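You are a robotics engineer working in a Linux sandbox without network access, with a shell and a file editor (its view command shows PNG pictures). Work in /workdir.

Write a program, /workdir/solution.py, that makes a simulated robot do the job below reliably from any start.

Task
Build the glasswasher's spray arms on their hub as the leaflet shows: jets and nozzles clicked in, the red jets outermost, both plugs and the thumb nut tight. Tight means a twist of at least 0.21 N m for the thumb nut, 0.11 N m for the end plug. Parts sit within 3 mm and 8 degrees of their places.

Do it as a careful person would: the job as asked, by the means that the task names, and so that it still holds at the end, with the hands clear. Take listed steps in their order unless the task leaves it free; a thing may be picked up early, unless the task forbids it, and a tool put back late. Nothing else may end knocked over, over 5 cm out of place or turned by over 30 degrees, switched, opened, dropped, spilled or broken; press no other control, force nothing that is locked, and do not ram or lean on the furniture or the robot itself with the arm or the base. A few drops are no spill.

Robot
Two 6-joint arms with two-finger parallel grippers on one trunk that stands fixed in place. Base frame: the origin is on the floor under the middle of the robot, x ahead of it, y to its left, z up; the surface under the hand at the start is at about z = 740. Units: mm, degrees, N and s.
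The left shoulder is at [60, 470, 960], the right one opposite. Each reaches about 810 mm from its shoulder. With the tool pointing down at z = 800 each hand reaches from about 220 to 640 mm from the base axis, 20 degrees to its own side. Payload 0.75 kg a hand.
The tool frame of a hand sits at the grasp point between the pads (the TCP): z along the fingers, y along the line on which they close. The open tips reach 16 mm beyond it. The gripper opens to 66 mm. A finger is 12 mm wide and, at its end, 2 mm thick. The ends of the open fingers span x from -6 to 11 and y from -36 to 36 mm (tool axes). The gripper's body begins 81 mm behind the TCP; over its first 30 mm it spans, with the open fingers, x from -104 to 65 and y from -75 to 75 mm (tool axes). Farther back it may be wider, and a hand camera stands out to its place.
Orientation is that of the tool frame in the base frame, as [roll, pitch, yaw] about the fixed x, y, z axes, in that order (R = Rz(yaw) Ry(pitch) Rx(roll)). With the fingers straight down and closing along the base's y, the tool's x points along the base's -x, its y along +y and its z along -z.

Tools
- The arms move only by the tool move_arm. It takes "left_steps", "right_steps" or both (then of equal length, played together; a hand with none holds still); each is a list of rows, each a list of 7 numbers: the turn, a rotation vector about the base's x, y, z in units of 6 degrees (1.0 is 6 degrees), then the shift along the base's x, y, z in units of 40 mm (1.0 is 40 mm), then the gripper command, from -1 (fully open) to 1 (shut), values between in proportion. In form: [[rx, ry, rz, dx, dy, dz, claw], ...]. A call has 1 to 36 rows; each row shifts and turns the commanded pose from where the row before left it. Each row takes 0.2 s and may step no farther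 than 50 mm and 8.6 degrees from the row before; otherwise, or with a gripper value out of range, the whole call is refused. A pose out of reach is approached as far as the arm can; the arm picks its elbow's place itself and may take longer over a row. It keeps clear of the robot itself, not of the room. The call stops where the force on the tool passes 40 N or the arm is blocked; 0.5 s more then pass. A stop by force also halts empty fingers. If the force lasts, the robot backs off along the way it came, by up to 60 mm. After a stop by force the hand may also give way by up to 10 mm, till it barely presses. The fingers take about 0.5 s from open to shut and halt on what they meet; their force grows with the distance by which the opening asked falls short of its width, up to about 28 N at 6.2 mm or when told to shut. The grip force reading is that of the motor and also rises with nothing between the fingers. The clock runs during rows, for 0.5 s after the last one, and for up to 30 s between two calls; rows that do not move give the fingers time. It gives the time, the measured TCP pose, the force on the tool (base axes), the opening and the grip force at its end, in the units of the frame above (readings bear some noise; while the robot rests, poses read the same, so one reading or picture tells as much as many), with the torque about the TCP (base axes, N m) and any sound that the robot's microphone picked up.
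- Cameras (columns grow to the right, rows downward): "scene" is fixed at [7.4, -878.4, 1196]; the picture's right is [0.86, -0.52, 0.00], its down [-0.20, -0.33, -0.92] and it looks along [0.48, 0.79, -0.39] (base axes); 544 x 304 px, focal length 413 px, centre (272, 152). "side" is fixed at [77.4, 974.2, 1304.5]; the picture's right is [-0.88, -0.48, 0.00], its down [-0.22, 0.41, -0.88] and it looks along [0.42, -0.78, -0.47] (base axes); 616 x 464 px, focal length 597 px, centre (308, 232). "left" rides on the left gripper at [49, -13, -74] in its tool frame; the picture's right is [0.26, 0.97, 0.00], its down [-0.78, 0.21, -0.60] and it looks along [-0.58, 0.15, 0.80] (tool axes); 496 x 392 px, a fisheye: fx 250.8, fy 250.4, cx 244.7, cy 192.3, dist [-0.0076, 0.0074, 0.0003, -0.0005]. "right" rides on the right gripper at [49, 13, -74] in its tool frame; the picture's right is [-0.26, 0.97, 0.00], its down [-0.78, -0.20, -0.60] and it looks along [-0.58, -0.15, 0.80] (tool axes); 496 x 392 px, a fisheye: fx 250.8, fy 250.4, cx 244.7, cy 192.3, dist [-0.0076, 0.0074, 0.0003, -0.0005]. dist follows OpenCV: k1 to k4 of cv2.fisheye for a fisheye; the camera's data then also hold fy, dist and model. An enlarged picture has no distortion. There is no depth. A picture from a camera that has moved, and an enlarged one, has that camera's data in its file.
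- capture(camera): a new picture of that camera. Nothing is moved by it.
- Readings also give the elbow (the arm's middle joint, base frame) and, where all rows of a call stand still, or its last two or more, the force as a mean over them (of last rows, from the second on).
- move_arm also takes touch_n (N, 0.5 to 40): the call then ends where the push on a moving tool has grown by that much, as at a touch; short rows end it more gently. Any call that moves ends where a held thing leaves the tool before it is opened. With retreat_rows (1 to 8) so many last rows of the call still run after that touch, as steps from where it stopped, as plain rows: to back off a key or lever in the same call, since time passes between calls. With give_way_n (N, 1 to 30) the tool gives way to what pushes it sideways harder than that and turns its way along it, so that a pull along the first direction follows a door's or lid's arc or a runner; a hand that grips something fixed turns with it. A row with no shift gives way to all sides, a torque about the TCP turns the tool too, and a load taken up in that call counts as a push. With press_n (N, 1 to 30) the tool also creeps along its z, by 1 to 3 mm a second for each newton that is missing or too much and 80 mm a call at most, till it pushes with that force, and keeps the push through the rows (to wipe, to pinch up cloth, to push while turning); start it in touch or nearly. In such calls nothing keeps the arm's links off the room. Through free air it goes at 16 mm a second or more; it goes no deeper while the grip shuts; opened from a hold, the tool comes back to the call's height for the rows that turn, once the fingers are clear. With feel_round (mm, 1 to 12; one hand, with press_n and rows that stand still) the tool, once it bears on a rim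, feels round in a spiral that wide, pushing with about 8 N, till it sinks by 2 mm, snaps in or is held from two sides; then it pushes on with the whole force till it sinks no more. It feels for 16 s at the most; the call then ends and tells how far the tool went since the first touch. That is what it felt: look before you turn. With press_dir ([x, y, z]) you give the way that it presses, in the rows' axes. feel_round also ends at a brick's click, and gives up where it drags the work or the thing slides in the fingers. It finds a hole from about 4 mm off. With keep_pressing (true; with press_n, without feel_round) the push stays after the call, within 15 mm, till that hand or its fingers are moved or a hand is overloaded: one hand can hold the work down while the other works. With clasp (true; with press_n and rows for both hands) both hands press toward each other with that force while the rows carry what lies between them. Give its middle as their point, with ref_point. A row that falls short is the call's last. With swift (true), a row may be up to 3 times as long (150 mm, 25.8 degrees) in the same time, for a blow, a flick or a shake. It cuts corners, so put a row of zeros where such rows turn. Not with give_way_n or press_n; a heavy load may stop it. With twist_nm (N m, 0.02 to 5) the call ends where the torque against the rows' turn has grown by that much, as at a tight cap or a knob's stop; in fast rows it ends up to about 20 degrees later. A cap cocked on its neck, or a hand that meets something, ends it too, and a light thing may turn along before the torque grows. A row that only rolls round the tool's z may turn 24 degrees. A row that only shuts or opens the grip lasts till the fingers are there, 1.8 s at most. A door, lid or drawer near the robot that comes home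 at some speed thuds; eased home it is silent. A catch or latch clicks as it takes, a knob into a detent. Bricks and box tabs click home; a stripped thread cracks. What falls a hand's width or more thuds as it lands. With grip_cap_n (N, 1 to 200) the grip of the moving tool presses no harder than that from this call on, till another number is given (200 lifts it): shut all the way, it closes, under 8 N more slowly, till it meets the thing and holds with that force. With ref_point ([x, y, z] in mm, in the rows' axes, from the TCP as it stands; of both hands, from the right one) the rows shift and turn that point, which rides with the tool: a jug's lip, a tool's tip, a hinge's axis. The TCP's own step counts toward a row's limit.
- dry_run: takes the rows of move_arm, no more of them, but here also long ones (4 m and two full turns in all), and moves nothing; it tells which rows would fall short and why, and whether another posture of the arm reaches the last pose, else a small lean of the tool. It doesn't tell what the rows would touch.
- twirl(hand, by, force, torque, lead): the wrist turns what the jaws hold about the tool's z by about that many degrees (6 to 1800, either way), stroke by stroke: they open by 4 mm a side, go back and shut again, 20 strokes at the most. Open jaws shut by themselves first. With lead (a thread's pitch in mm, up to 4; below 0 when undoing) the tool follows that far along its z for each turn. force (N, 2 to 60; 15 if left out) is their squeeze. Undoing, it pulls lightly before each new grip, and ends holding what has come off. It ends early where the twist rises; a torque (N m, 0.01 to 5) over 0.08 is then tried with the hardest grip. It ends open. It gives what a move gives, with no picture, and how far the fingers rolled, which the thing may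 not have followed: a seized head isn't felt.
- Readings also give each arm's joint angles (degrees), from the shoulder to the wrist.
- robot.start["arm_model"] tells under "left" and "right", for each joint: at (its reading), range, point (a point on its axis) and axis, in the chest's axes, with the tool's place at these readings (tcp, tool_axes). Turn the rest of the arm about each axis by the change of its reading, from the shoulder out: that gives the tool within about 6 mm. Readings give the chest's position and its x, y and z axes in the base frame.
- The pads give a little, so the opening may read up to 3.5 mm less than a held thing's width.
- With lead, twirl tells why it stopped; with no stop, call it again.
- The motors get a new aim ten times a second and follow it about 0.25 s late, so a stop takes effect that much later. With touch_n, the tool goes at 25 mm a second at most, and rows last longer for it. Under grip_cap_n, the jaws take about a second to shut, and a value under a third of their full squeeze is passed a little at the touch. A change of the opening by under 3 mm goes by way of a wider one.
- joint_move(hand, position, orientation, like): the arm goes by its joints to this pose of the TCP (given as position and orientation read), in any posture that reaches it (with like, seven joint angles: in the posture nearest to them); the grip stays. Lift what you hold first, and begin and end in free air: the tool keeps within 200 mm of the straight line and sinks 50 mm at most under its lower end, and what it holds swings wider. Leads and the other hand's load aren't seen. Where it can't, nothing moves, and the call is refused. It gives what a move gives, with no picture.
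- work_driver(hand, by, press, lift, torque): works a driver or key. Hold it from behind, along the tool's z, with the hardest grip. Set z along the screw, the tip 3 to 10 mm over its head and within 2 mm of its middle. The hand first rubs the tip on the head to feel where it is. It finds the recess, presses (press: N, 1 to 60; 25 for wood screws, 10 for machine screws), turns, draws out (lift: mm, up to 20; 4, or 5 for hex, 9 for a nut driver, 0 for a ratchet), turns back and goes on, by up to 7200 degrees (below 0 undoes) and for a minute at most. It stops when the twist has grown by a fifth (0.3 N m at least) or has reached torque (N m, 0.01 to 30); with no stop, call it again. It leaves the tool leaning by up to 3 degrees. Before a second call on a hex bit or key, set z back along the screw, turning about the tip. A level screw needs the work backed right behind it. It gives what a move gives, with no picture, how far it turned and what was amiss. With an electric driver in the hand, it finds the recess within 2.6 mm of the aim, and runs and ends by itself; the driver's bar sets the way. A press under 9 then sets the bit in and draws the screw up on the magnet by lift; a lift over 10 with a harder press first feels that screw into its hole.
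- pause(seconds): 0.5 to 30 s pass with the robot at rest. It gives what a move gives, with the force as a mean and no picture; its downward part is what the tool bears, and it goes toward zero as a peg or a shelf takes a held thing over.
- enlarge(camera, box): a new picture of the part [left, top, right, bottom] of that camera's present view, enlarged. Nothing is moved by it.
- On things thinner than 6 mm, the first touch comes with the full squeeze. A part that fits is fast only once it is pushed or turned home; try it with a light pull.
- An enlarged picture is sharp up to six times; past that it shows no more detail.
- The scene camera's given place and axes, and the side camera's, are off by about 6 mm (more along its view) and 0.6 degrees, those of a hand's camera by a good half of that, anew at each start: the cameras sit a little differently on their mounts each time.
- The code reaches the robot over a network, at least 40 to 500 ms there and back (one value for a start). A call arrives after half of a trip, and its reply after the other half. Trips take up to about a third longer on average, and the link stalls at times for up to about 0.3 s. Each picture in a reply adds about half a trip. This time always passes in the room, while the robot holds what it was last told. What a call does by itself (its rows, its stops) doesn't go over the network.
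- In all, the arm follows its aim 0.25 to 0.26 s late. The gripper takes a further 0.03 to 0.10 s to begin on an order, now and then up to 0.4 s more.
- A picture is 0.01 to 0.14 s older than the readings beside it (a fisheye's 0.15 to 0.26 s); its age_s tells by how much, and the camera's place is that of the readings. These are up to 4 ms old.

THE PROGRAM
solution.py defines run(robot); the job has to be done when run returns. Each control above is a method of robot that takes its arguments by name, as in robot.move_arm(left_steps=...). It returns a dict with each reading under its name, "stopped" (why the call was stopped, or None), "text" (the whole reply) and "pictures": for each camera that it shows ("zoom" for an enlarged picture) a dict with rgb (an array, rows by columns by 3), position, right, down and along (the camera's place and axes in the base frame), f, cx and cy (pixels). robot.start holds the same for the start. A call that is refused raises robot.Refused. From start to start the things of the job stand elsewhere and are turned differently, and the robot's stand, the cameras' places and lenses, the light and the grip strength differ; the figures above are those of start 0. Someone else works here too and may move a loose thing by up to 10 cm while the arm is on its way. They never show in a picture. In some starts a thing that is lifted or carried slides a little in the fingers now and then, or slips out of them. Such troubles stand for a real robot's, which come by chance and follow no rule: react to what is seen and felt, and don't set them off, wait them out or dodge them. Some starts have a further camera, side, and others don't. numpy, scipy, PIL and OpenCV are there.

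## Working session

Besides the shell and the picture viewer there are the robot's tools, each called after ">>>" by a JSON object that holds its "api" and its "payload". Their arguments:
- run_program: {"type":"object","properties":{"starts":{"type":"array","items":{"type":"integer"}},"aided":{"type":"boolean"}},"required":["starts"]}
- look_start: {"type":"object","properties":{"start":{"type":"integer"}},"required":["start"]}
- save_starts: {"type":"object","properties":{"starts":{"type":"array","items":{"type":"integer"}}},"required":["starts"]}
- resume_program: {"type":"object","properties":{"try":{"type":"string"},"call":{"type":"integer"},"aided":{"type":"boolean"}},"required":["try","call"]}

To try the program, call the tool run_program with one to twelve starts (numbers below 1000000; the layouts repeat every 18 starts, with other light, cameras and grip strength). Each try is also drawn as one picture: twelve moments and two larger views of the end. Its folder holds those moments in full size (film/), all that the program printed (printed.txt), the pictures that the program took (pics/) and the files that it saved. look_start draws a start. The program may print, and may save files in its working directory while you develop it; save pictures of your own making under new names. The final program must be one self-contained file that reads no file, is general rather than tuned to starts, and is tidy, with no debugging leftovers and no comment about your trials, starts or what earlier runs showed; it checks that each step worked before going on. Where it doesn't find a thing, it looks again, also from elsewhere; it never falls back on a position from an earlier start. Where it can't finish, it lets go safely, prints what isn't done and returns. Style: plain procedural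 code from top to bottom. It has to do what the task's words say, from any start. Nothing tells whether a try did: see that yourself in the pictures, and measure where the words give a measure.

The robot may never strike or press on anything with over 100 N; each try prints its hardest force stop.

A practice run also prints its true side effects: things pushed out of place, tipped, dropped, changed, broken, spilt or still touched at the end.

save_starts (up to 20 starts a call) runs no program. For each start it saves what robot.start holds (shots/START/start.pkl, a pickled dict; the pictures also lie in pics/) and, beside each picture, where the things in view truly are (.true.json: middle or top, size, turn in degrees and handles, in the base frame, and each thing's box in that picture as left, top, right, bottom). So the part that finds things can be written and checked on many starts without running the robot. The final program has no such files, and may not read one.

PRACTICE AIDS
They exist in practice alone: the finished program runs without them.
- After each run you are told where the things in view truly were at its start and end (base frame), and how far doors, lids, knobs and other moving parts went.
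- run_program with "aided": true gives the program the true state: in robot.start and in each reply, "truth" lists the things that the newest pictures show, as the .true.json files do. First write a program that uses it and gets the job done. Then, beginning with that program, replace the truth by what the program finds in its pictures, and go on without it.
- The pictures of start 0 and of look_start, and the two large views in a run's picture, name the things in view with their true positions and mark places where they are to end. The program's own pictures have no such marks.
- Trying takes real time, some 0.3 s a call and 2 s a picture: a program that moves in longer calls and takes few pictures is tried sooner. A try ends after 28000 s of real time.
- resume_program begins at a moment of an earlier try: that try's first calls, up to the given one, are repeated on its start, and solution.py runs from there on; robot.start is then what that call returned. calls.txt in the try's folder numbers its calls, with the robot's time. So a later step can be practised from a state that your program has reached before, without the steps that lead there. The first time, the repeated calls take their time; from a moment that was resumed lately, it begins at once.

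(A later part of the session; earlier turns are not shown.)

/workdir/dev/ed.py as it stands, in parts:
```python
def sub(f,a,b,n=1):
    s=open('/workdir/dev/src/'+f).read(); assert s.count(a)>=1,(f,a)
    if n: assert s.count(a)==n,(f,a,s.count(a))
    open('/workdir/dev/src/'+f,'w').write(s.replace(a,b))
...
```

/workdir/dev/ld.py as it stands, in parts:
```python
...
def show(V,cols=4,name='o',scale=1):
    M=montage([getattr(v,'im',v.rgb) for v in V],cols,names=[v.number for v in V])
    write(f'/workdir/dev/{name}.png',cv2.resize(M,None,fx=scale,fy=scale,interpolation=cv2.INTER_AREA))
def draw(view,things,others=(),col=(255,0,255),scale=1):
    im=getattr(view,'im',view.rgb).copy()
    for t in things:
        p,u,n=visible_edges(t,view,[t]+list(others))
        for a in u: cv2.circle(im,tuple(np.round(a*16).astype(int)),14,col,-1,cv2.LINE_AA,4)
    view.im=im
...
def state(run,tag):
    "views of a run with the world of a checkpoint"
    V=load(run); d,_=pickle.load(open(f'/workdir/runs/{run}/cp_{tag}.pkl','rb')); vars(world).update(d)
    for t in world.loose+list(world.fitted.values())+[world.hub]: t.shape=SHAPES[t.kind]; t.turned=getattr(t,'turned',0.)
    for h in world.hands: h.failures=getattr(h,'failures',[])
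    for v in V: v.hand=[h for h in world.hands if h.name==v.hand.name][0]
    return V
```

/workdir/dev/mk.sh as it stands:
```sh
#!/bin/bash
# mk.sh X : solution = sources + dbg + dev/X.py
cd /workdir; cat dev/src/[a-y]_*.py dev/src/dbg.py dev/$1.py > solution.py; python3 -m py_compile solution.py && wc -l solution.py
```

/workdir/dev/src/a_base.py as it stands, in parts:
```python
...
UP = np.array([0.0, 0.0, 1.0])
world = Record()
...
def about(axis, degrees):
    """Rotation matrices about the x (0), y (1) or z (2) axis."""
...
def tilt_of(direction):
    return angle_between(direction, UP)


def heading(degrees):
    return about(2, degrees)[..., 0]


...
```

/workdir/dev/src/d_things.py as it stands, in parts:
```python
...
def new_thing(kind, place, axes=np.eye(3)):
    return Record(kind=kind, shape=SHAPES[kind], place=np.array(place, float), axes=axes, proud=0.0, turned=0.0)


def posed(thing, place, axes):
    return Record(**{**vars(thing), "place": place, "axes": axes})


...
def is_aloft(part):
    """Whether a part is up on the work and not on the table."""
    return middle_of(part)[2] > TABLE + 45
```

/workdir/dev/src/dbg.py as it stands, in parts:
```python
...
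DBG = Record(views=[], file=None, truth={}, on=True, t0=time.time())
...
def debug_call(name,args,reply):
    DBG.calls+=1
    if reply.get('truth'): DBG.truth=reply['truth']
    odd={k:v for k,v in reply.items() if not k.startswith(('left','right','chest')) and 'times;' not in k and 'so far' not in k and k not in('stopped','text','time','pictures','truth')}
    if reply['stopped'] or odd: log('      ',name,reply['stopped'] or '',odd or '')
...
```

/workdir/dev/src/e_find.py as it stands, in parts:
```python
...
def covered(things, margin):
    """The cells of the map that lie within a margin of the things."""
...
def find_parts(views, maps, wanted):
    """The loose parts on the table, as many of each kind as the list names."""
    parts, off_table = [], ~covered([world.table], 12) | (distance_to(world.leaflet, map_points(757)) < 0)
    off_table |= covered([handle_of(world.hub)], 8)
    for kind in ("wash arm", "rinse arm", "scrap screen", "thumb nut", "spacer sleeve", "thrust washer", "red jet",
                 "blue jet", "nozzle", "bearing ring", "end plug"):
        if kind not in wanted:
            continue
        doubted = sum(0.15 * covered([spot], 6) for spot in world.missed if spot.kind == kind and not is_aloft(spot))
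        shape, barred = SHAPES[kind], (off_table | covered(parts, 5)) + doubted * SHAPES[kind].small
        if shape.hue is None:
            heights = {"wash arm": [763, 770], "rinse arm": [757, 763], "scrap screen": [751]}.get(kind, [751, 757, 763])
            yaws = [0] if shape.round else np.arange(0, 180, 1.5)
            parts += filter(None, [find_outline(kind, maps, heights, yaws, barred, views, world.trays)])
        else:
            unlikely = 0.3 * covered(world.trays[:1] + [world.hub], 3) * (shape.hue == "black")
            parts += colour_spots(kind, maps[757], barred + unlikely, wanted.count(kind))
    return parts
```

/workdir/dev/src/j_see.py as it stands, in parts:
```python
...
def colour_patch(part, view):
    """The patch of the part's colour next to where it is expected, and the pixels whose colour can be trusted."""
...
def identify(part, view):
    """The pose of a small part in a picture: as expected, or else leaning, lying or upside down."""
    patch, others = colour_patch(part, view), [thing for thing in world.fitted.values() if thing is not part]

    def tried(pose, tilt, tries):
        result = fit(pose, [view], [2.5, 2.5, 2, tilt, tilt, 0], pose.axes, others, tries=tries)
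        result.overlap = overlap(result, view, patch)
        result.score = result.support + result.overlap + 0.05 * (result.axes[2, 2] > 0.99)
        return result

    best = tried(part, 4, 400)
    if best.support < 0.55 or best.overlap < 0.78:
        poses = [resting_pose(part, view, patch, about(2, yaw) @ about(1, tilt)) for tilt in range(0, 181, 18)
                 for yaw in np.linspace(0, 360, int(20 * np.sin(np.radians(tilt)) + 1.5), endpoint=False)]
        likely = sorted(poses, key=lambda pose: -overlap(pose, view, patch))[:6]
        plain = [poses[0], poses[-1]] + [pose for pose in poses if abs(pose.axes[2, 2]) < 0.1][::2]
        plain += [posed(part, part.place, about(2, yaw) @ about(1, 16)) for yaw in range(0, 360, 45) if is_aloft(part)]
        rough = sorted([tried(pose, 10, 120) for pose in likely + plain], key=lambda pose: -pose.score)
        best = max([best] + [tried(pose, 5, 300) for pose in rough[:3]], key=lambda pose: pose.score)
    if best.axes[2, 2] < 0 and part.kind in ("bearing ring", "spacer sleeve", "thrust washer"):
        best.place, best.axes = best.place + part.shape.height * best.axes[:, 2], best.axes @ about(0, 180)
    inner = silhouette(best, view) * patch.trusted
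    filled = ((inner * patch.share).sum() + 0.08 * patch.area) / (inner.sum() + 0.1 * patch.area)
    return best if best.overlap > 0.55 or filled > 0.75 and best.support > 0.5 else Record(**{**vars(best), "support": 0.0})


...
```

View /workdir/dev/o.png

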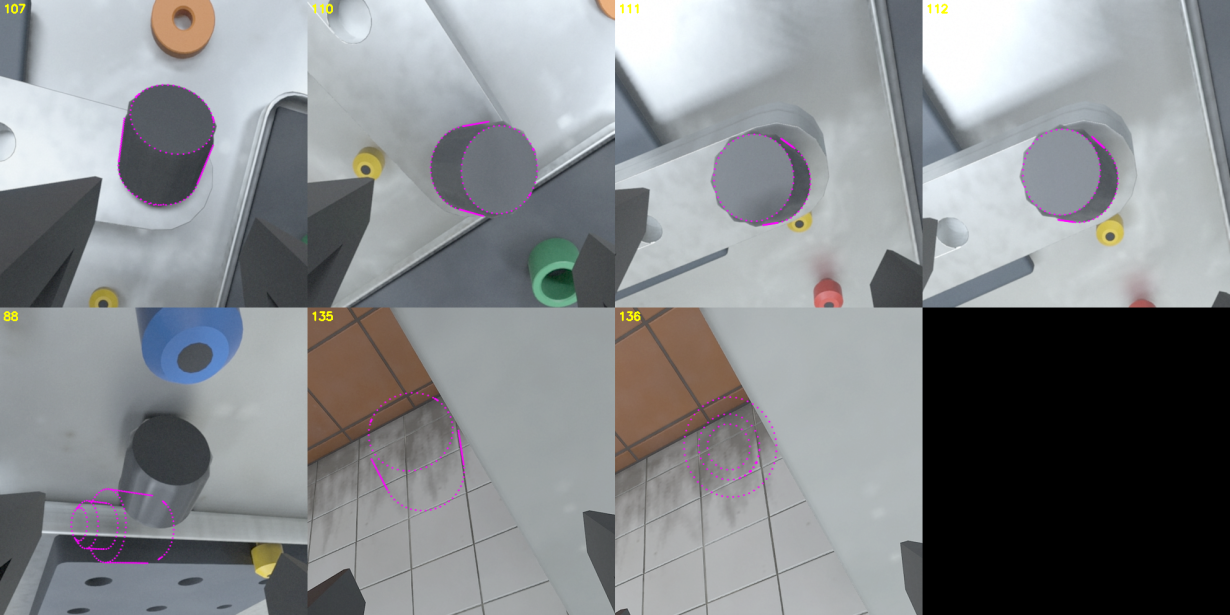

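```bash
cd /workdir; grep -n "v 88 \|v 87 \|v 89 " runs/028_start22/log.txt; grep -n "LEG" runs/028_start22/log.txt | head -20; cat > /tmp/e1.py <<'E'
exec(open('/workdir/dev/ed.py').read())
sub('j_see','''        result.score = result.support + result.overlap + 0.05 * (result.axes[2, 2] > 0.99)
''','''        result.score = result.support + result.overlap * (0.5 if glossy else 1) + 0.05 * (result.axes[2, 2] > 0.99)
''')
sub('j_see','''    patch, others = colour_patch(part, view), [thing for thing in world.fitted.values() if thing is not part]

    def tried''','''    patch, others = colour_patch(part, view), [thing for thing in world.fitted.values() if thing is not part]
    glossy = part.shape.hue == "black"

    def tried''')
sub('j_see','''    return best if best.overlap > 0.55 or filled > 0.75 and best.support > 0.5 else Record(**{**vars(best), "support": 0.0})
''','''    sure = best.overlap > 0.55 or filled > 0.75 and best.support > 0.5 or glossy and best.support > 0.58
    return best if sure else Record(**{**vars(best), "support": 0.0})
''')
E
cat dev/ed.py; python3 /tmp/e1.py; grep -h "inspect end plug" runs/028_start*/log.txt | awk '{print $0}' | cut -c1-150
```

```text
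272: 595.5   seated? 3 v 87 [-1.7  0.1  1.8] tilt 1.05 sup 0.67
275: 608.1   inspect end plug v 88 [ 351.9 -143.8  752.9] d [-0.3  2.   2.2] tilt 93.79 sup 0.62 0.72
277: 616.9   inspect end plug v 89 [ 351.9 -143.2  753.4] d [-0.   0.7  0.5] tilt 93.82 sup 0.6 0.72
43:  57.5 LEG None blue jet [330.  10. 740.] right [ 7.5  0.  60.   0. ]  to [300. -40. 740.] cost 0.26
54: 107.0 LEG None nozzle [304.  96. 740.] left [  7.5   0.  300.    0. ]  to [290.  40. 740.] cost 0.42
66: 134.6 LEG None thrust washer [346. 136. 740.] left [  0.   0. 312.   0.]  to [310. 260. 740.] cost 0.43
78: 155.3 LEG None blue jet [398.  56. 740.] left [  7.5   0.  312.    0. ]  to [290.  10. 740.] cost 0.53
91: 176.8 LEG None red jet [382.   6. 740.] left [ 15.   0. 300.   0.]  to [510. 250. 740.] cost 0.67
105: 199.0 LEG None hub [500.7  58.2 738.4] left [ 45.   0. 264.   0.] slide to [400.  100.  738.4] cost 2.16
117: 220.7 LEG None thumb nut [ 404. -118.  740.] right [ 7.5  0.  48.   0. ]  to [ 520. -220.  744.] cost 0.52
129: 256.7 LEG None nozzle [290.9  41.4 738.1] left [  7.5   0.  276.    0. ]  to [520. 190. 740.] cost 0.66
144: 285.9 LEG 0 scrap screen [ 552.9 -319.4  740.4] right [30.  0. 60.  0.]  to [399.9  96.7 750.9] cost 1.24
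164: 321.3 LEG 1 bearing ring [666.5 342.1 746.6] left [ 22.5   3.5 348.    0. ]  to [398.6  96.6 793.5] cost 0.83
186: 357.6 LEG None nozzle [522.3 190.1 736.9] left [  7.5   0.  276.    0. ]  to [450. 250. 740.] cost 0.39
197: 378.0 LEG None wash arm [644.1  62.5 736.6] left [ 37.5   0.  324.    0. ] slide to [559.5  93.3 736.6] cost 6.5
211: 399.1 LEG 2 wash arm [561.3  95.7 737.2] left [ 22.5   0.  180.    6. ]  to [400.7  98.3 804.8] cost 1.52
232: 427.2 LEG 3 end plug [ 350. -128.  740.] right [ 7.5  0.  48.   0. ]  to [417.5 -62.5 815.9] cost 0.17
234: 437.1 LEG 3 end plug [ 276. -404.  740.] right [ 0.  0. 12.  0.]  to [417.5 -62.5 815.9] cost 0.36
274: 595.5 LEG 4 end plug [ 352.2 -145.9  750.6] left [-52.5   0.  264.    0. ]  to [382.6 259.5 818. ] cost 4.83
276: 608.1 LEG 4 end plug [ 351.9 -143.8  752.9] left [-60.   0. 264.   0.]  to [382.6 259.5 818. ] cost 5.72
317: 675.2 LEG 4 end plug [390.  259.3 815.1] left [  7.5   0.  228.    0. ]  to [393.6 259.9 812.8] cost 0.2
357: 745.8 LEG None end plug [ 684. -552.  740.] right [ 22.5   0.  348.    0. ]  to [290. -70. 740.] cost 5.03
505:1049.0 LEG 4 end plug [402. -18. 740.] left [52.5  0.   0.   0. ]  to [393.6 259.9 812.8] cost 6.65
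def sub(f,a,b,n=1):
    s=open('/workdir/dev/src/'+f).read(); assert s.count(a)>=1,(f,a)
    if n: assert s.count(a)==n,(f,a,s.count(a))
    open('/workdir/dev/src/'+f,'w').write(s.replace(a,b))
def put(f,name,text):
    "replace the top-level def"
    import re
    s=open('/workdir/dev/src/'+f).read(); a=s.index('def '+name+'('); m=re.compile(r'\n\n\n(?=\S)|\n*\Z').search(s,a)
    open('/workdir/dev/src/'+f,'w').write(s[:a]+text.strip('\n')+s[m.start():])
 274.4   inspect end plug v 51 [ 412.2 -113.6  739.2] d [-1.8  2.4 -0.8] tilt 2.63 sup 0.71 0.83
 318.1   inspect end plug v 64 [356.9 -18.6 821.3] d [-0.9 -0.2  0.1] tilt 1.25 sup 0.71 0.76
 311.9   inspect end plug v 60 [ 546.4 -272.5  748.3] d [0.4 1.5 4.3] tilt 1.81 sup 0.68 0.92
 463.3   inspect end plug v 76 [ 523.6 -186.2  744.1] d [-2.4 -0.2  4.1] tilt 4.68 sup 0.64 0.85
 477.9   inspect end plug v 78 [509.7 -39.2 745. ] d [-0.6 -0.8  0.3] tilt 1.42 sup 0.67 0.84
 488.1   inspect end plug v 79 [510.4 -35.5 742.9] d [ 0.6  3.7 -2.1] tilt 4.64 sup 0.7 0.85
 489.8   inspect end plug v 80 [511.  -36.7 742.8] d [ 0.7 -1.1 -0.1] tilt 3.19 sup 0.61 0.81
 588.1   inspect end plug v 128 [511.5 268.7 749.7] d [ 0.8 -0.4 -1. ] tilt 3.56 sup 0.0 0.47
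 666.0   inspect end plug v 151 [ 690.8 -624.1  748.3] d [-11.2 -18.1   8.3] tilt 50.24 sup 0.0 0.35
 668.7   inspect end plug v 152 [ 684.7 -614.6  742. ] d [-17.3  -8.6   2. ] tilt 40.22 sup 0.0 0.45
 743.1   inspect end plug v 175 [ 396.2 -405.5  751.5] d [-3.8 -1.5 -2.5] tilt 21.95 sup 0.21 0.8
 745.7   inspect end plug v 176 [ 388.6 -413.   750. ] d [-11.4  -9.   -4. ] tilt 16.89 sup 0.53 0.8
 753.2   inspect end plug v 177 [ 401.1 -444.9  770. ] d [ 12.5 -31.9  19.9] tilt 120.79 sup 0.0 0.23
 755.9   inspect end plug v 178 [ 390.3 -441.6  763. ] d [  1.7 -28.6  12.9] tilt 88.59 sup 0.0 0.24
 832.5   inspect end plug v 201 [430.1 -90.5 755.2] d [-13.9 -32.5  15.2] tilt 112.59 sup 0.22 0.66
 835.3   inspect end plug v 202 [419.8 -72.  743.2] d [-24.2 -14.    3.2] tilt 26.42 sup 0.29 0.57
 914.1   inspect end plug v 225 [349.  -60.4 742.7] d [-1.  17.6  2.7] tilt 13.41 sup 0.0 0.08
 917.0   inspect end plug v 226 [349.2 -62.8 739.8] d [-0.8 15.2 -0.2] tilt 2.98 sup 0.0 0.08
 994.8   inspect end plug v 249 [ 642.2 -634.7  755.9] d [ -1.8 -20.7  15.9] tilt 101.34 sup 0.0 0.39
 997.7   inspect end plug v 250 [ 648.1 -634.9  753.6] d [  4.1 -20.9  13.6] tilt 101.62 sup 0.0 0.44
1078.5   inspect end plug v 273 [409.6 158.9 747.7] d [  3.6 -29.1   7.7] tilt 56.59 sup 0.0 0.3
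1081.4   inspect end plug v 274 [424.2 166.1 762.5] d [ 18.2 -21.9  22.5] tilt 108.27 sup 0.0 0.09
1160.1   inspect end plug v 297 [465.7 176.2 750.3] d [ 3.7 28.2 10.3] tilt 91.02 sup 0.0 0.4
1163.0   inspect end plug v 298 [461.6 152.6 740. ] d [-0.4  4.6 -0. ] tilt 3.47 sup 0.0 0.3
1241.3   inspect end plug v 321 [ 428.3 -100.8  753.9] d [ 12.3 -14.8  13.9] tilt 85.62 sup 0.21 0.56
1244.1   inspect end plug v 322 [426.9 -96.4 751.9] d [ 10.9 -10.4  11.9] tilt 85.84 sup 0.24 0.57
1321.0   inspect end plug v 345 [ 438.1 -410.7  782.2] d [-7.9 -8.7 28.2] tilt 153.49 sup 0.38 0.8
1329.0   inspect end plug v 346 [ 422.7 -407.3  772.9] d [-15.4   3.4  -9.3] tilt 101.46 sup 0.3 0.8
1331.7   inspect end plug v 347 [ 424.9 -411.   763.7] d [-13.2  -0.3 -18.5] tilt 64.36 sup 0.33 0.8
1477.5   inspect end plug v 392 [ 289.7 -166.9  745.1] d [-14.3 -16.9   5.1] tilt 54.85 sup 0.0 0.11
1480.6   inspect end plug v 393 [ 292.9 -163.3  739.9] d [-11.1 -13.3  -0.1] tilt 42.21 sup 0.0 0.12
1709.5   inspect end plug v 460 [430.1 207.  809.7] d [ 1.8 -2.   0.4] tilt 23.14 sup 0.0 0.08
1712.9   inspect end plug v 461 [431.1 211.8 810. ] d [2.8 2.8 0.8] tilt 19.0 sup 0.0 0.11
1787.0   inspect end plug v 484 [621.2 585.  748.8] d [-4.8 -7.   8.8] tilt 76.92 sup 0.0 0.21
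1790.1   inspect end plug v 485 [625.6 604.3 754.1] d [-0.4 12.3 14.1] tilt 102.59 sup 0.0 0.13
1864.4   inspect end plug v 508 [ 406.4 -315.3  756.5] d [ 2.4 -7.3  2.5] tilt 27.53 sup 0.2 0.8
1867.1   inspect end plug v 509 [ 415.3 -305.   758.5] d [11.3  3.   4.5] tilt 25.92 sup 0.32 0.8
1942.0   inspect end plug v 532 [ 507.4 -254.   754.8] d [ 1.4 -2.   0.8] tilt 33.64 sup 0.42 0.76
1948.9   inspect end plug v 533 [ 511.  -253.5  754.9] d [3.6 0.5 0.2] tilt 29.38 sup 0.0 0.26
1951.7   inspect end plug v 534 [ 516.7 -219.4  771.3] d [ 9.2 34.6 16.6] tilt 87.88 sup 0.0 0.2
 696.0   inspect end plug v 142 [ 494.5 -406.   741.7] d [ 0.5 -0.  -2.3] tilt 0.89 sup 0.69 0.93
 934.2   inspect end plug v 170 [ 314.4 -648.3  736.9] d [ 0.4 -2.3 -3.1] tilt 1.97 sup 0.68 0.77
 975.6   inspect end plug v 180 [ 557.8 -207.4  822.8] d [-1.4  0.9  1.6] tilt 1.71 sup 0.69 0.88
 333.8   inspect end plug v 76 [ 287.6 -101.9  740.6] d [-0.4  2.1  0.6] tilt 1.98 sup 0.7 0.84
 522.2   inspect end plug v 92 [ 305.3 -187.9  744.9] d [-0.7  2.1  0.9] tilt 0.54 sup 0.51 0.76
 437.1   inspect end plug v 71 [ 352.2 -145.9  750.6] d [  2.2 -17.9  10.6] tilt 89.86 sup 0.68 0.69
 441.6   inspect end plug v 72 [ 275.3 -403.9  735.5] d [-0.7  0.1 -4.5] tilt 0.43 sup 0.66 0.77
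 608.1   inspect end plug v 88 [ 351.9 -143.8  752.9] d [-0.3  2.   2.2] tilt 93.79 sup 0.62 0.72
 616.9   inspect end plug v 89 [ 351.9 -143.2  753.4] d [-0.   0.7  0.5] tilt 93.82 sup 0.6 0.72
 680.1   inspect end plug v 111 [395.2 253.2 813.3] d [ 5.2 -6.1 -1.9] tilt 19.92 sup 0.0 0.25
 683.5   inspect end plug v 112 [399.5 257.8 815.2] d [ 9.6 -1.5  0.1] tilt 23.18 sup 0.0 0.29
 762.0   inspect end plug v 135 [ 666.8 -544.5  762.8] d [-17.2   7.5  22.8] tilt 91.57 sup 0.0 0.23
 765.1   inspect end plug v 136 [ 673.7 -559.9  742.6] d [-10.3  -7.9   2.6] tilt 36.66 sup 0.0 0.28
1065.8   inspect end plug v 225 [403.3 -19.5 759.9] d [ 1.3 -1.5 19.9] tilt 97.47 sup 0.0 0.24
1068.8   inspect end plug v 226 [434.9 -12.1 749.8] d [32.9  5.9  9.8] tilt 71.65 sup 0.0 0.14
1227.4   inspect end plug v 271 [235.6 150.6 741.8] d [-10.4  10.6   1.8] tilt 20.64 sup 0.65 0.56
1233.5   inspect end plug v 272 [213.8 175.4 754. ] d [-21.8  24.8  12.2] tilt 87.62 sup 0.4 0.61
1240.2   inspect end plug v 273 [217.5 175.5 745.8] d [ 3.7  0.2 -8.2] tilt 50.83 sup 0.0 0.09
1243.2   inspect end plug v 274 [221.1 175.1 744.9] d [ 7.3 -0.3 -9.1] tilt 54.55 sup 0.0 0.09
 429.6   inspect end plug v 91 [349.4   1.4 738.3] d [-2.6  1.4 -1.7] tilt 1.19 sup 0.67 0.79
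 465.2   inspect end plug v 104 [442.2 -59.3 819. ] d [-0.8  0.1 -1.4] tilt 0.46 sup 0.67 0.78
 586.9   inspect end plug v 114 [438.9 -59.2 815.3] d [-2.4  0.8 -4.4] tilt 0.95 sup 0.69 0.81
 596.1   inspect end plug v 121 [438.5 -58.4 815.1] d [ 0.1  0.4 -0.1] tilt 1.63 sup 0.69 0.83
 604.9   inspect end plug v 128 [436.3 -60.5 817.4] d [-2.  -1.9  2.2] tilt 4.56 sup 0.69 0.77
 614.8   inspect end plug v 135 [438.3 -58.6 815. ] d [ 1.   1.1 -0.8] tilt 1.16 sup 0.69 0.79
 624.0   inspect end plug v 142 [438.1 -58.1 814.9] d [-0.   0.7 -0.2] tilt 1.72 sup 0.71 0.79
 633.3   inspect end plug v 149 [438.2 -58.6 815.3] d [ 0.1  0.2 -0.1] tilt 1.19 sup 0.7 0.83
 642.2   inspect end plug v 156 [438.4 -58.5 815.3] d [0.3 0.2 0. ] tilt 1.46 sup 0.69 0.8
 651.6   inspect end plug v 163 [438.1 -58.4 815.1] d [ 0.1  0.4 -0.3] tilt 1.46 sup 0.69 0.83
 660.8   inspect end plug v 170 [438.2 -58.8 815.2] d [ 0.2 -0.1 -0. ] tilt 1.17 sup 0.7 0.84
 670.1   inspect end plug v 177 [438.3 -58.5 814.7] d [ 0.3  0.3 -0.6] tilt 1.41 sup 0.72 0.84
 679.5   inspect end plug v 184 [438.1 -58.7 815. ] d [0.1 0.1 0.2] tilt 1.61 sup 0.71 0.83
 707.2   inspect end plug v 194 [438.1 -59.2 815.4] d [ 1.1  0.8 -1.3] tilt 1.43 sup 0.71 0.77
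 741.5   inspect end plug v 204 [ 289.9 -103.1  738. ] d [-0.1 -1.1 -2. ] tilt 4.64 sup 0.6 0.71
 775.4   inspect end plug v 217 [454.7 261.2 819.9] d [-0.1  0.1 -0.6] tilt 0.8 sup 0.7 0.86
 784.2   inspect end plug v 224 [454.9 261.3 820.2] d [ 0.1  0.2 -0.1] tilt 0.85 sup 0.71 0.85
 793.1   inspect end plug v 231 [452.9 261.3 821.6] d [-2.1  0.   1.5] tilt 4.84 sup 0.63 0.84
 801.9   inspect end plug v 238 [454.9 261.1 819.9] d [-0.2  0.1 -0.1] tilt 0.65 sup 0.69 0.87
 810.8   inspect end plug v 245 [454.8 261.2 820.2] d [-0.2  0.1  0.4] tilt 0.81 sup 0.7 0.86
 819.6   inspect end plug v 252 [454.7 261.2 820.1] d [-0.2  0.  -0. ] tilt 0.83 sup 0.7 0.85
 828.4   inspect end plug v 259 [455.  261.1 820. ] d [ 0.2 -0.  -0. ] tilt 0.94 sup 0.69 0.87
 837.1   inspect end plug v 266 [454.7 261.2 820.1] d [-0.5  0.3  0.2] tilt 0.64 sup 0.69 0.86
 846.1   inspect end plug v 273 [455.  261.3 820.1] d [0.  0.2 0.1] tilt 0.85 sup 0.69 0.87
 855.0   inspect end plug v 280 [452.9 261.3 821.6] d [-2.3  0.1  1.5] tilt 4.72 sup 0.64 0.83
 864.0   inspect end plug v 287 [454.8 261.4 819.8] d [-0.2  0.5  0. ] tilt 0.73 sup 0.7 0.86
 356.4   inspect end plug v 81 [ 380.4 -410.6  739.3] d [-1.6  1.4 -0.7] tilt 2.31 sup 0.75 0.81
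 373.7   inspect end plug v 83 [359.3 -10.2 740.4] d [-0.2  0.6  1.2] tilt 2.58 sup 0.73 0.83
 384.3   inspect end plug v 84 [359.4 -10.  739.7] d [ 0.1  0.3 -0.7] tilt 3.06 sup 0.71 0.85
 625.8   inspect end plug v 118 [ 735.4 -211.3  740.3] d [-2.6  0.7  0.3] tilt 3.03 sup 0.66 0.86
 700.9   inspect end plug v 136 [360.2   2.7 740.6] d [-2.2  1.5 -9.5] tilt 0.25 sup 0.73 0.76
 712.6   inspect end plug v 137 [360.9   5.6 738.4] d [ 0.6  2.9 -2.2] tilt 1.69 sup 0.71 0.85
 192.8   inspect end plug v 36 [360.9 -46.9 742.4] d [-1.1  1.1  2.4] tilt 1.71 sup 0.69 0.84
 205.8   inspect end plug v 38 [360.8 -79.4 742.5] d [-0.4  0.1  0.6] tilt 3.18 sup 0.72 0.77
 966.0   inspect end plug v 256 [ 413.6 -128.8  742.1] d [-0.4  1.2  2.1] tilt 2.44 sup 0.7 0.85
1144.3   inspect end plug v 278 [360.9 -79.  741.2] d [-1.1  1.   1.2] tilt 4.91 sup 0.63 0.86
 408.4   inspect end plug v 80 [ 283.2 -183.9  740.2] d [-2.8  2.1  0.2] tilt 3.28 sup 0.72 0.72
 577.2   inspect end plug v 96 [ 712.5 -153.9  741.8] d [2.5 2.1 1.8] tilt 0.3 sup 0.7 0.81
 594.0   inspect end plug v 98 [433.1   3.9 741.1] d [ 0.9  2.7 -0.7] tilt 0.58 sup 0.72 0.8
 604.8   inspect end plug v 99 [434.3   3.5 743.5] d [ 1.2 -0.3  2.4] tilt 4.36 sup 0.67 0.78Traceback (most recent call last):
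  File "/tmp/e1.py", line 2, in <module>
    sub('j_see','''        result.score = result.support + result.overlap + 0.05 * (result.axes[2, 2] > 0.99)
    ~~~^^^^^^^^^^^^^^^^^^^^^^^^^^^^^^^^^^^^^^^^^^^^^^^^^^^^^^^^^^^^^^^^^^^^^^^^^^^^^^^^^^^^^^^^^^^^^^^^^^^^^^
    ''','''        result.score = result.support + result.overlap * (0.5 if glossy else 1) + 0.05 * (result.axes[2, 2] > 0.99)
    ^^^^^^^^^^^^^^^^^^^^^^^^^^^^^^^^^^^^^^^^^^^^^^^^^^^^^^^^^^^^^^^^^^^^^^^^^^^^^^^^^^^^^^^^^^^^^^^^^^^^^^^^^^^^^^^^^^^^^^^^^^
    ''')
    ^^^^
  File "<string>", line 2, in sub
FileNotFoundError: [Errno 2] No such file or directory: '/workdir/dev/src/j_see'
```

```bash
cd /workdir; sed -i "s/sub('j_see',/sub('j_see.py',/" /tmp/e1.py; python3 /tmp/e1.py; cat > /tmp/t1.py <<'E'
exec(open('/workdir/dev/ld.py').read())
V=state('028_start22','3')
out=[]
for n,place in ((71,[350,-128,740]),(88,[350,-128,740]),(88,[352,-146,740]),(111,[390,259.3,815.1]),(112,[390,259.3,815.1]),(135,[684,-552,740]),(271,[246,140,740]),(72,[276,-404,740])):
    p=new_thing('end plug',place); v=Record(**vars(V[n])); 
    world.loose=[t for t in world.loose if t.kind!='end plug']
    r=identify(p,v); print(n,r.place,tilt_of(r.axes[:,2]).round(),round(r.support,2),round(r.overlap,2)); draw(v,[r]); out.append(v)
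show(out,4,scale=.62)
E
python3 /tmp/t1.py
```

```text
71 [ 351.9 -145.8  751. ] 90.0 0.69 0.69
88 [ 353.1 -144.5  751.3] 91.0 0.84 0.68
88 [ 353.1 -144.6  751.3] 91.0 0.84 0.73
111 [388.2 254.1 813. ] 4.0 0.0 0.28
112 [398.3 259.8 821.7] 29.0 0.68 0.25
135 [ 673.1 -567.7  748. ] 35.0 0.0 0.24
271 [254.9 138.5 751.9] 90.0 0.35 0.66
72 [ 274.6 -403.8  738.8] 1.0 0.73 0.77
```

View /workdir/dev/o.png

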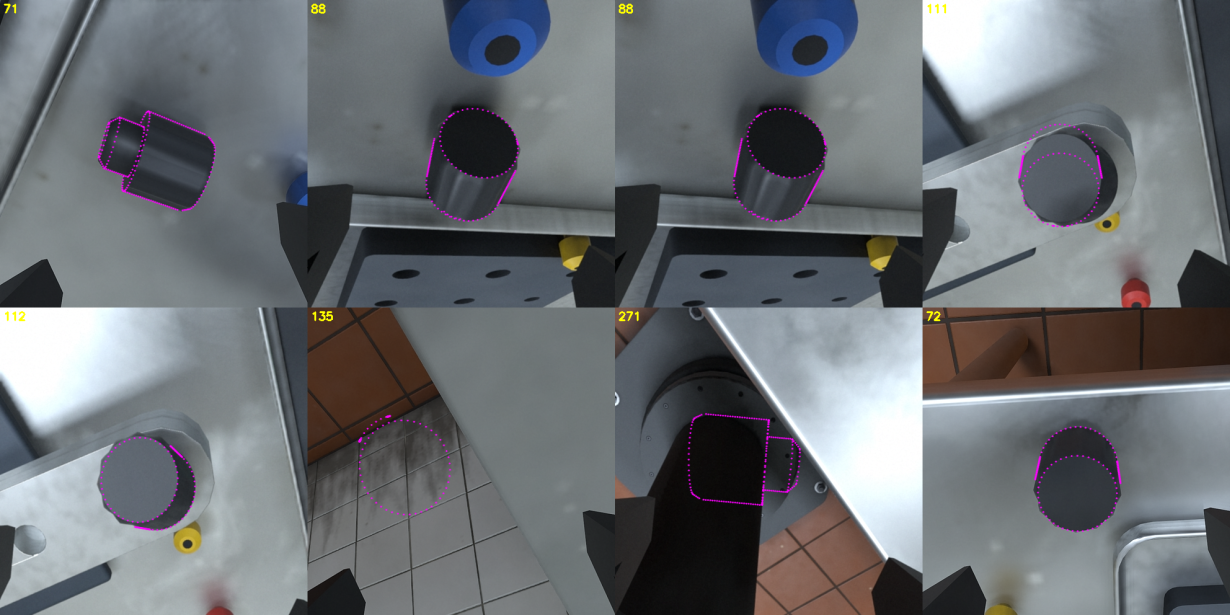

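```bash
cd /workdir; cat > /tmp/e2.py <<'E'
exec(open('/workdir/dev/ed.py').read())
sub('j_see.py','''        plain += [posed(part, part.place, about(2, yaw) @ about(1, 16)) for yaw in range(0, 360, 45) if is_aloft(part)]
''','''        plain += [posed(part, part.place + tilt / 8 * (UP + heading(yaw)), about(2, yaw) @ about(1, tilt))
                  for yaw in range(0, 360, 45) for tilt in (14, 28) if is_aloft(part)]
''')
sub('j_see.py','''    sure = best.overlap > 0.55 or filled > 0.75 and best.support > 0.5 or glossy and best.support > 0.58
''','''    needed = 0.33 + 0.12 * glossy if best.overlap > 0.55 else 0.5 if filled > 0.75 else 0.58 if glossy else 1
''')
sub('j_see.py','''    return best if sure else''','''    return best if best.support > needed else''')
sub('e_find.py','''            unlikely = 0.3 * covered(world.trays[:1] + [world.hub], 3) * (shape.hue == "black")
''','''            unlikely = 0.3 * (covered(world.trays[:1] + [world.hub], 3) | ~covered([world.table], -4)) * (shape.hue == "black")
''')
E
python3 /tmp/e2.py; python3 /tmp/t1.py; cat dev/t_find.py | head -30
```

```text
71 [ 351.9 -145.8  751. ] 90.0 0.69 0.69
88 [ 353.1 -144.5  751.3] 91.0 0.84 0.68
88 [ 353.1 -144.6  751.3] 91.0 0.84 0.73
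111 [392.5 253.5 819.8] 18.0 0.63 0.27
112 [397.  260.3 824.2] 29.0 0.79 0.25
135 [ 673.1 -567.7  748. ] 35.0 0.0 0.24
271 [254.9 138.5 751.9] 90.0 0.0 0.66
72 [ 274.6 -403.8  738.8] 1.0 0.73 0.77
exec(open('dev/ld.py').read())
L=[]
def log(*a): L.append(a)
for s in map(int,sys.argv[1].split(',')):
    L.clear(); S=survey_of(s); T=truths(S); t0=time.time(); X=np.load(f'runs/sv{s}/X.npy'); t1=time.time(); balance_colours(S)
    M=top_views(S); ok=find_fixtures(S,M,X); P=find_parts(S,M,[k[0] for k in STEPS])
    R,t,res,N=gauge(P+[world.hub],T)
    print(s,ok,len(X),len(P),N,'res',abs(res).max(0),' '.join(str(l[2][-2:]) for l in L if l[0]=='spots'),*L[-1][3],flush=True)
    pickle.dump([(t.kind,t.place,t.axes) for t in world.trays+world.room+[world.table,world.hub]+P],open(f'runs/sv{s}/things.pkl','wb'))
    np.save(f'runs/sv{s}/grey.npy',[h.grey for h in world.hands])
```

```bash
cd /workdir; cat > /tmp/e3.py <<'E'
exec(open('/workdir/dev/ed.py').read())
sub('dbg.py','''    DBG.calls+=1
''','''    DBG.calls+=1
    if reply.get('time',0)>2900: raise TimeoutError('time cap')
''')
E
python3 /tmp/e3.py; dev/mk.sh y1; cp -r dev/src dev/src_029; cat dev/st.py
```

```text
2342 solution.py
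# st.py RUNPREFIX: per start: time, legs, retries by step, surveys, other events
import sys,glob,re,collections
for d in sorted(glob.glob('/workdir/runs/'+sys.argv[1]+'_start*'),key=lambda d:int(d.split('start')[-1])):
    L=open(d+'/log.txt').read().split('\n'); ev=[]; t0=0; cur=collections.Counter(); out=[]
    for l in L:
        w=l.split()
        if len(w)<2 or not re.match(r'\d+\.\d$',w[0]): continue
        t=float(w[0])
        if w[1] in('LEG','RETRY','SURVEY','PRESS','LOST','strokes','ANCHOR','STUCK'): cur[w[1][0] if w[1]!='LOST' and w[1]!='STUCK' else w[1]]+=1
        if "'pop'" in l: cur['pop']+=1
        if 'thud' in l: cur['thud']+=1
        if 'force on the tool passed' in l or 'blocked' in l: cur['F!']+=1
        if w[1]=='CHECKPOINT' or w[1]=='cpu':
            odd=' '.join(f'{k}{v}' for k,v in cur.items() if not(k in 'Ls' and v==1))
            if odd or w[1]=='cpu': out.append(f"{w[2] if w[1]!='cpu' else 'END'}@{t0:.0f}({odd})")
            cur=collections.Counter(); t0=t
    print(d.split('start')[-1],f'{t:.0f}s','OK' if any('ALL DONE' in l for l in L) else 'FAIL',' '.join(out))
```

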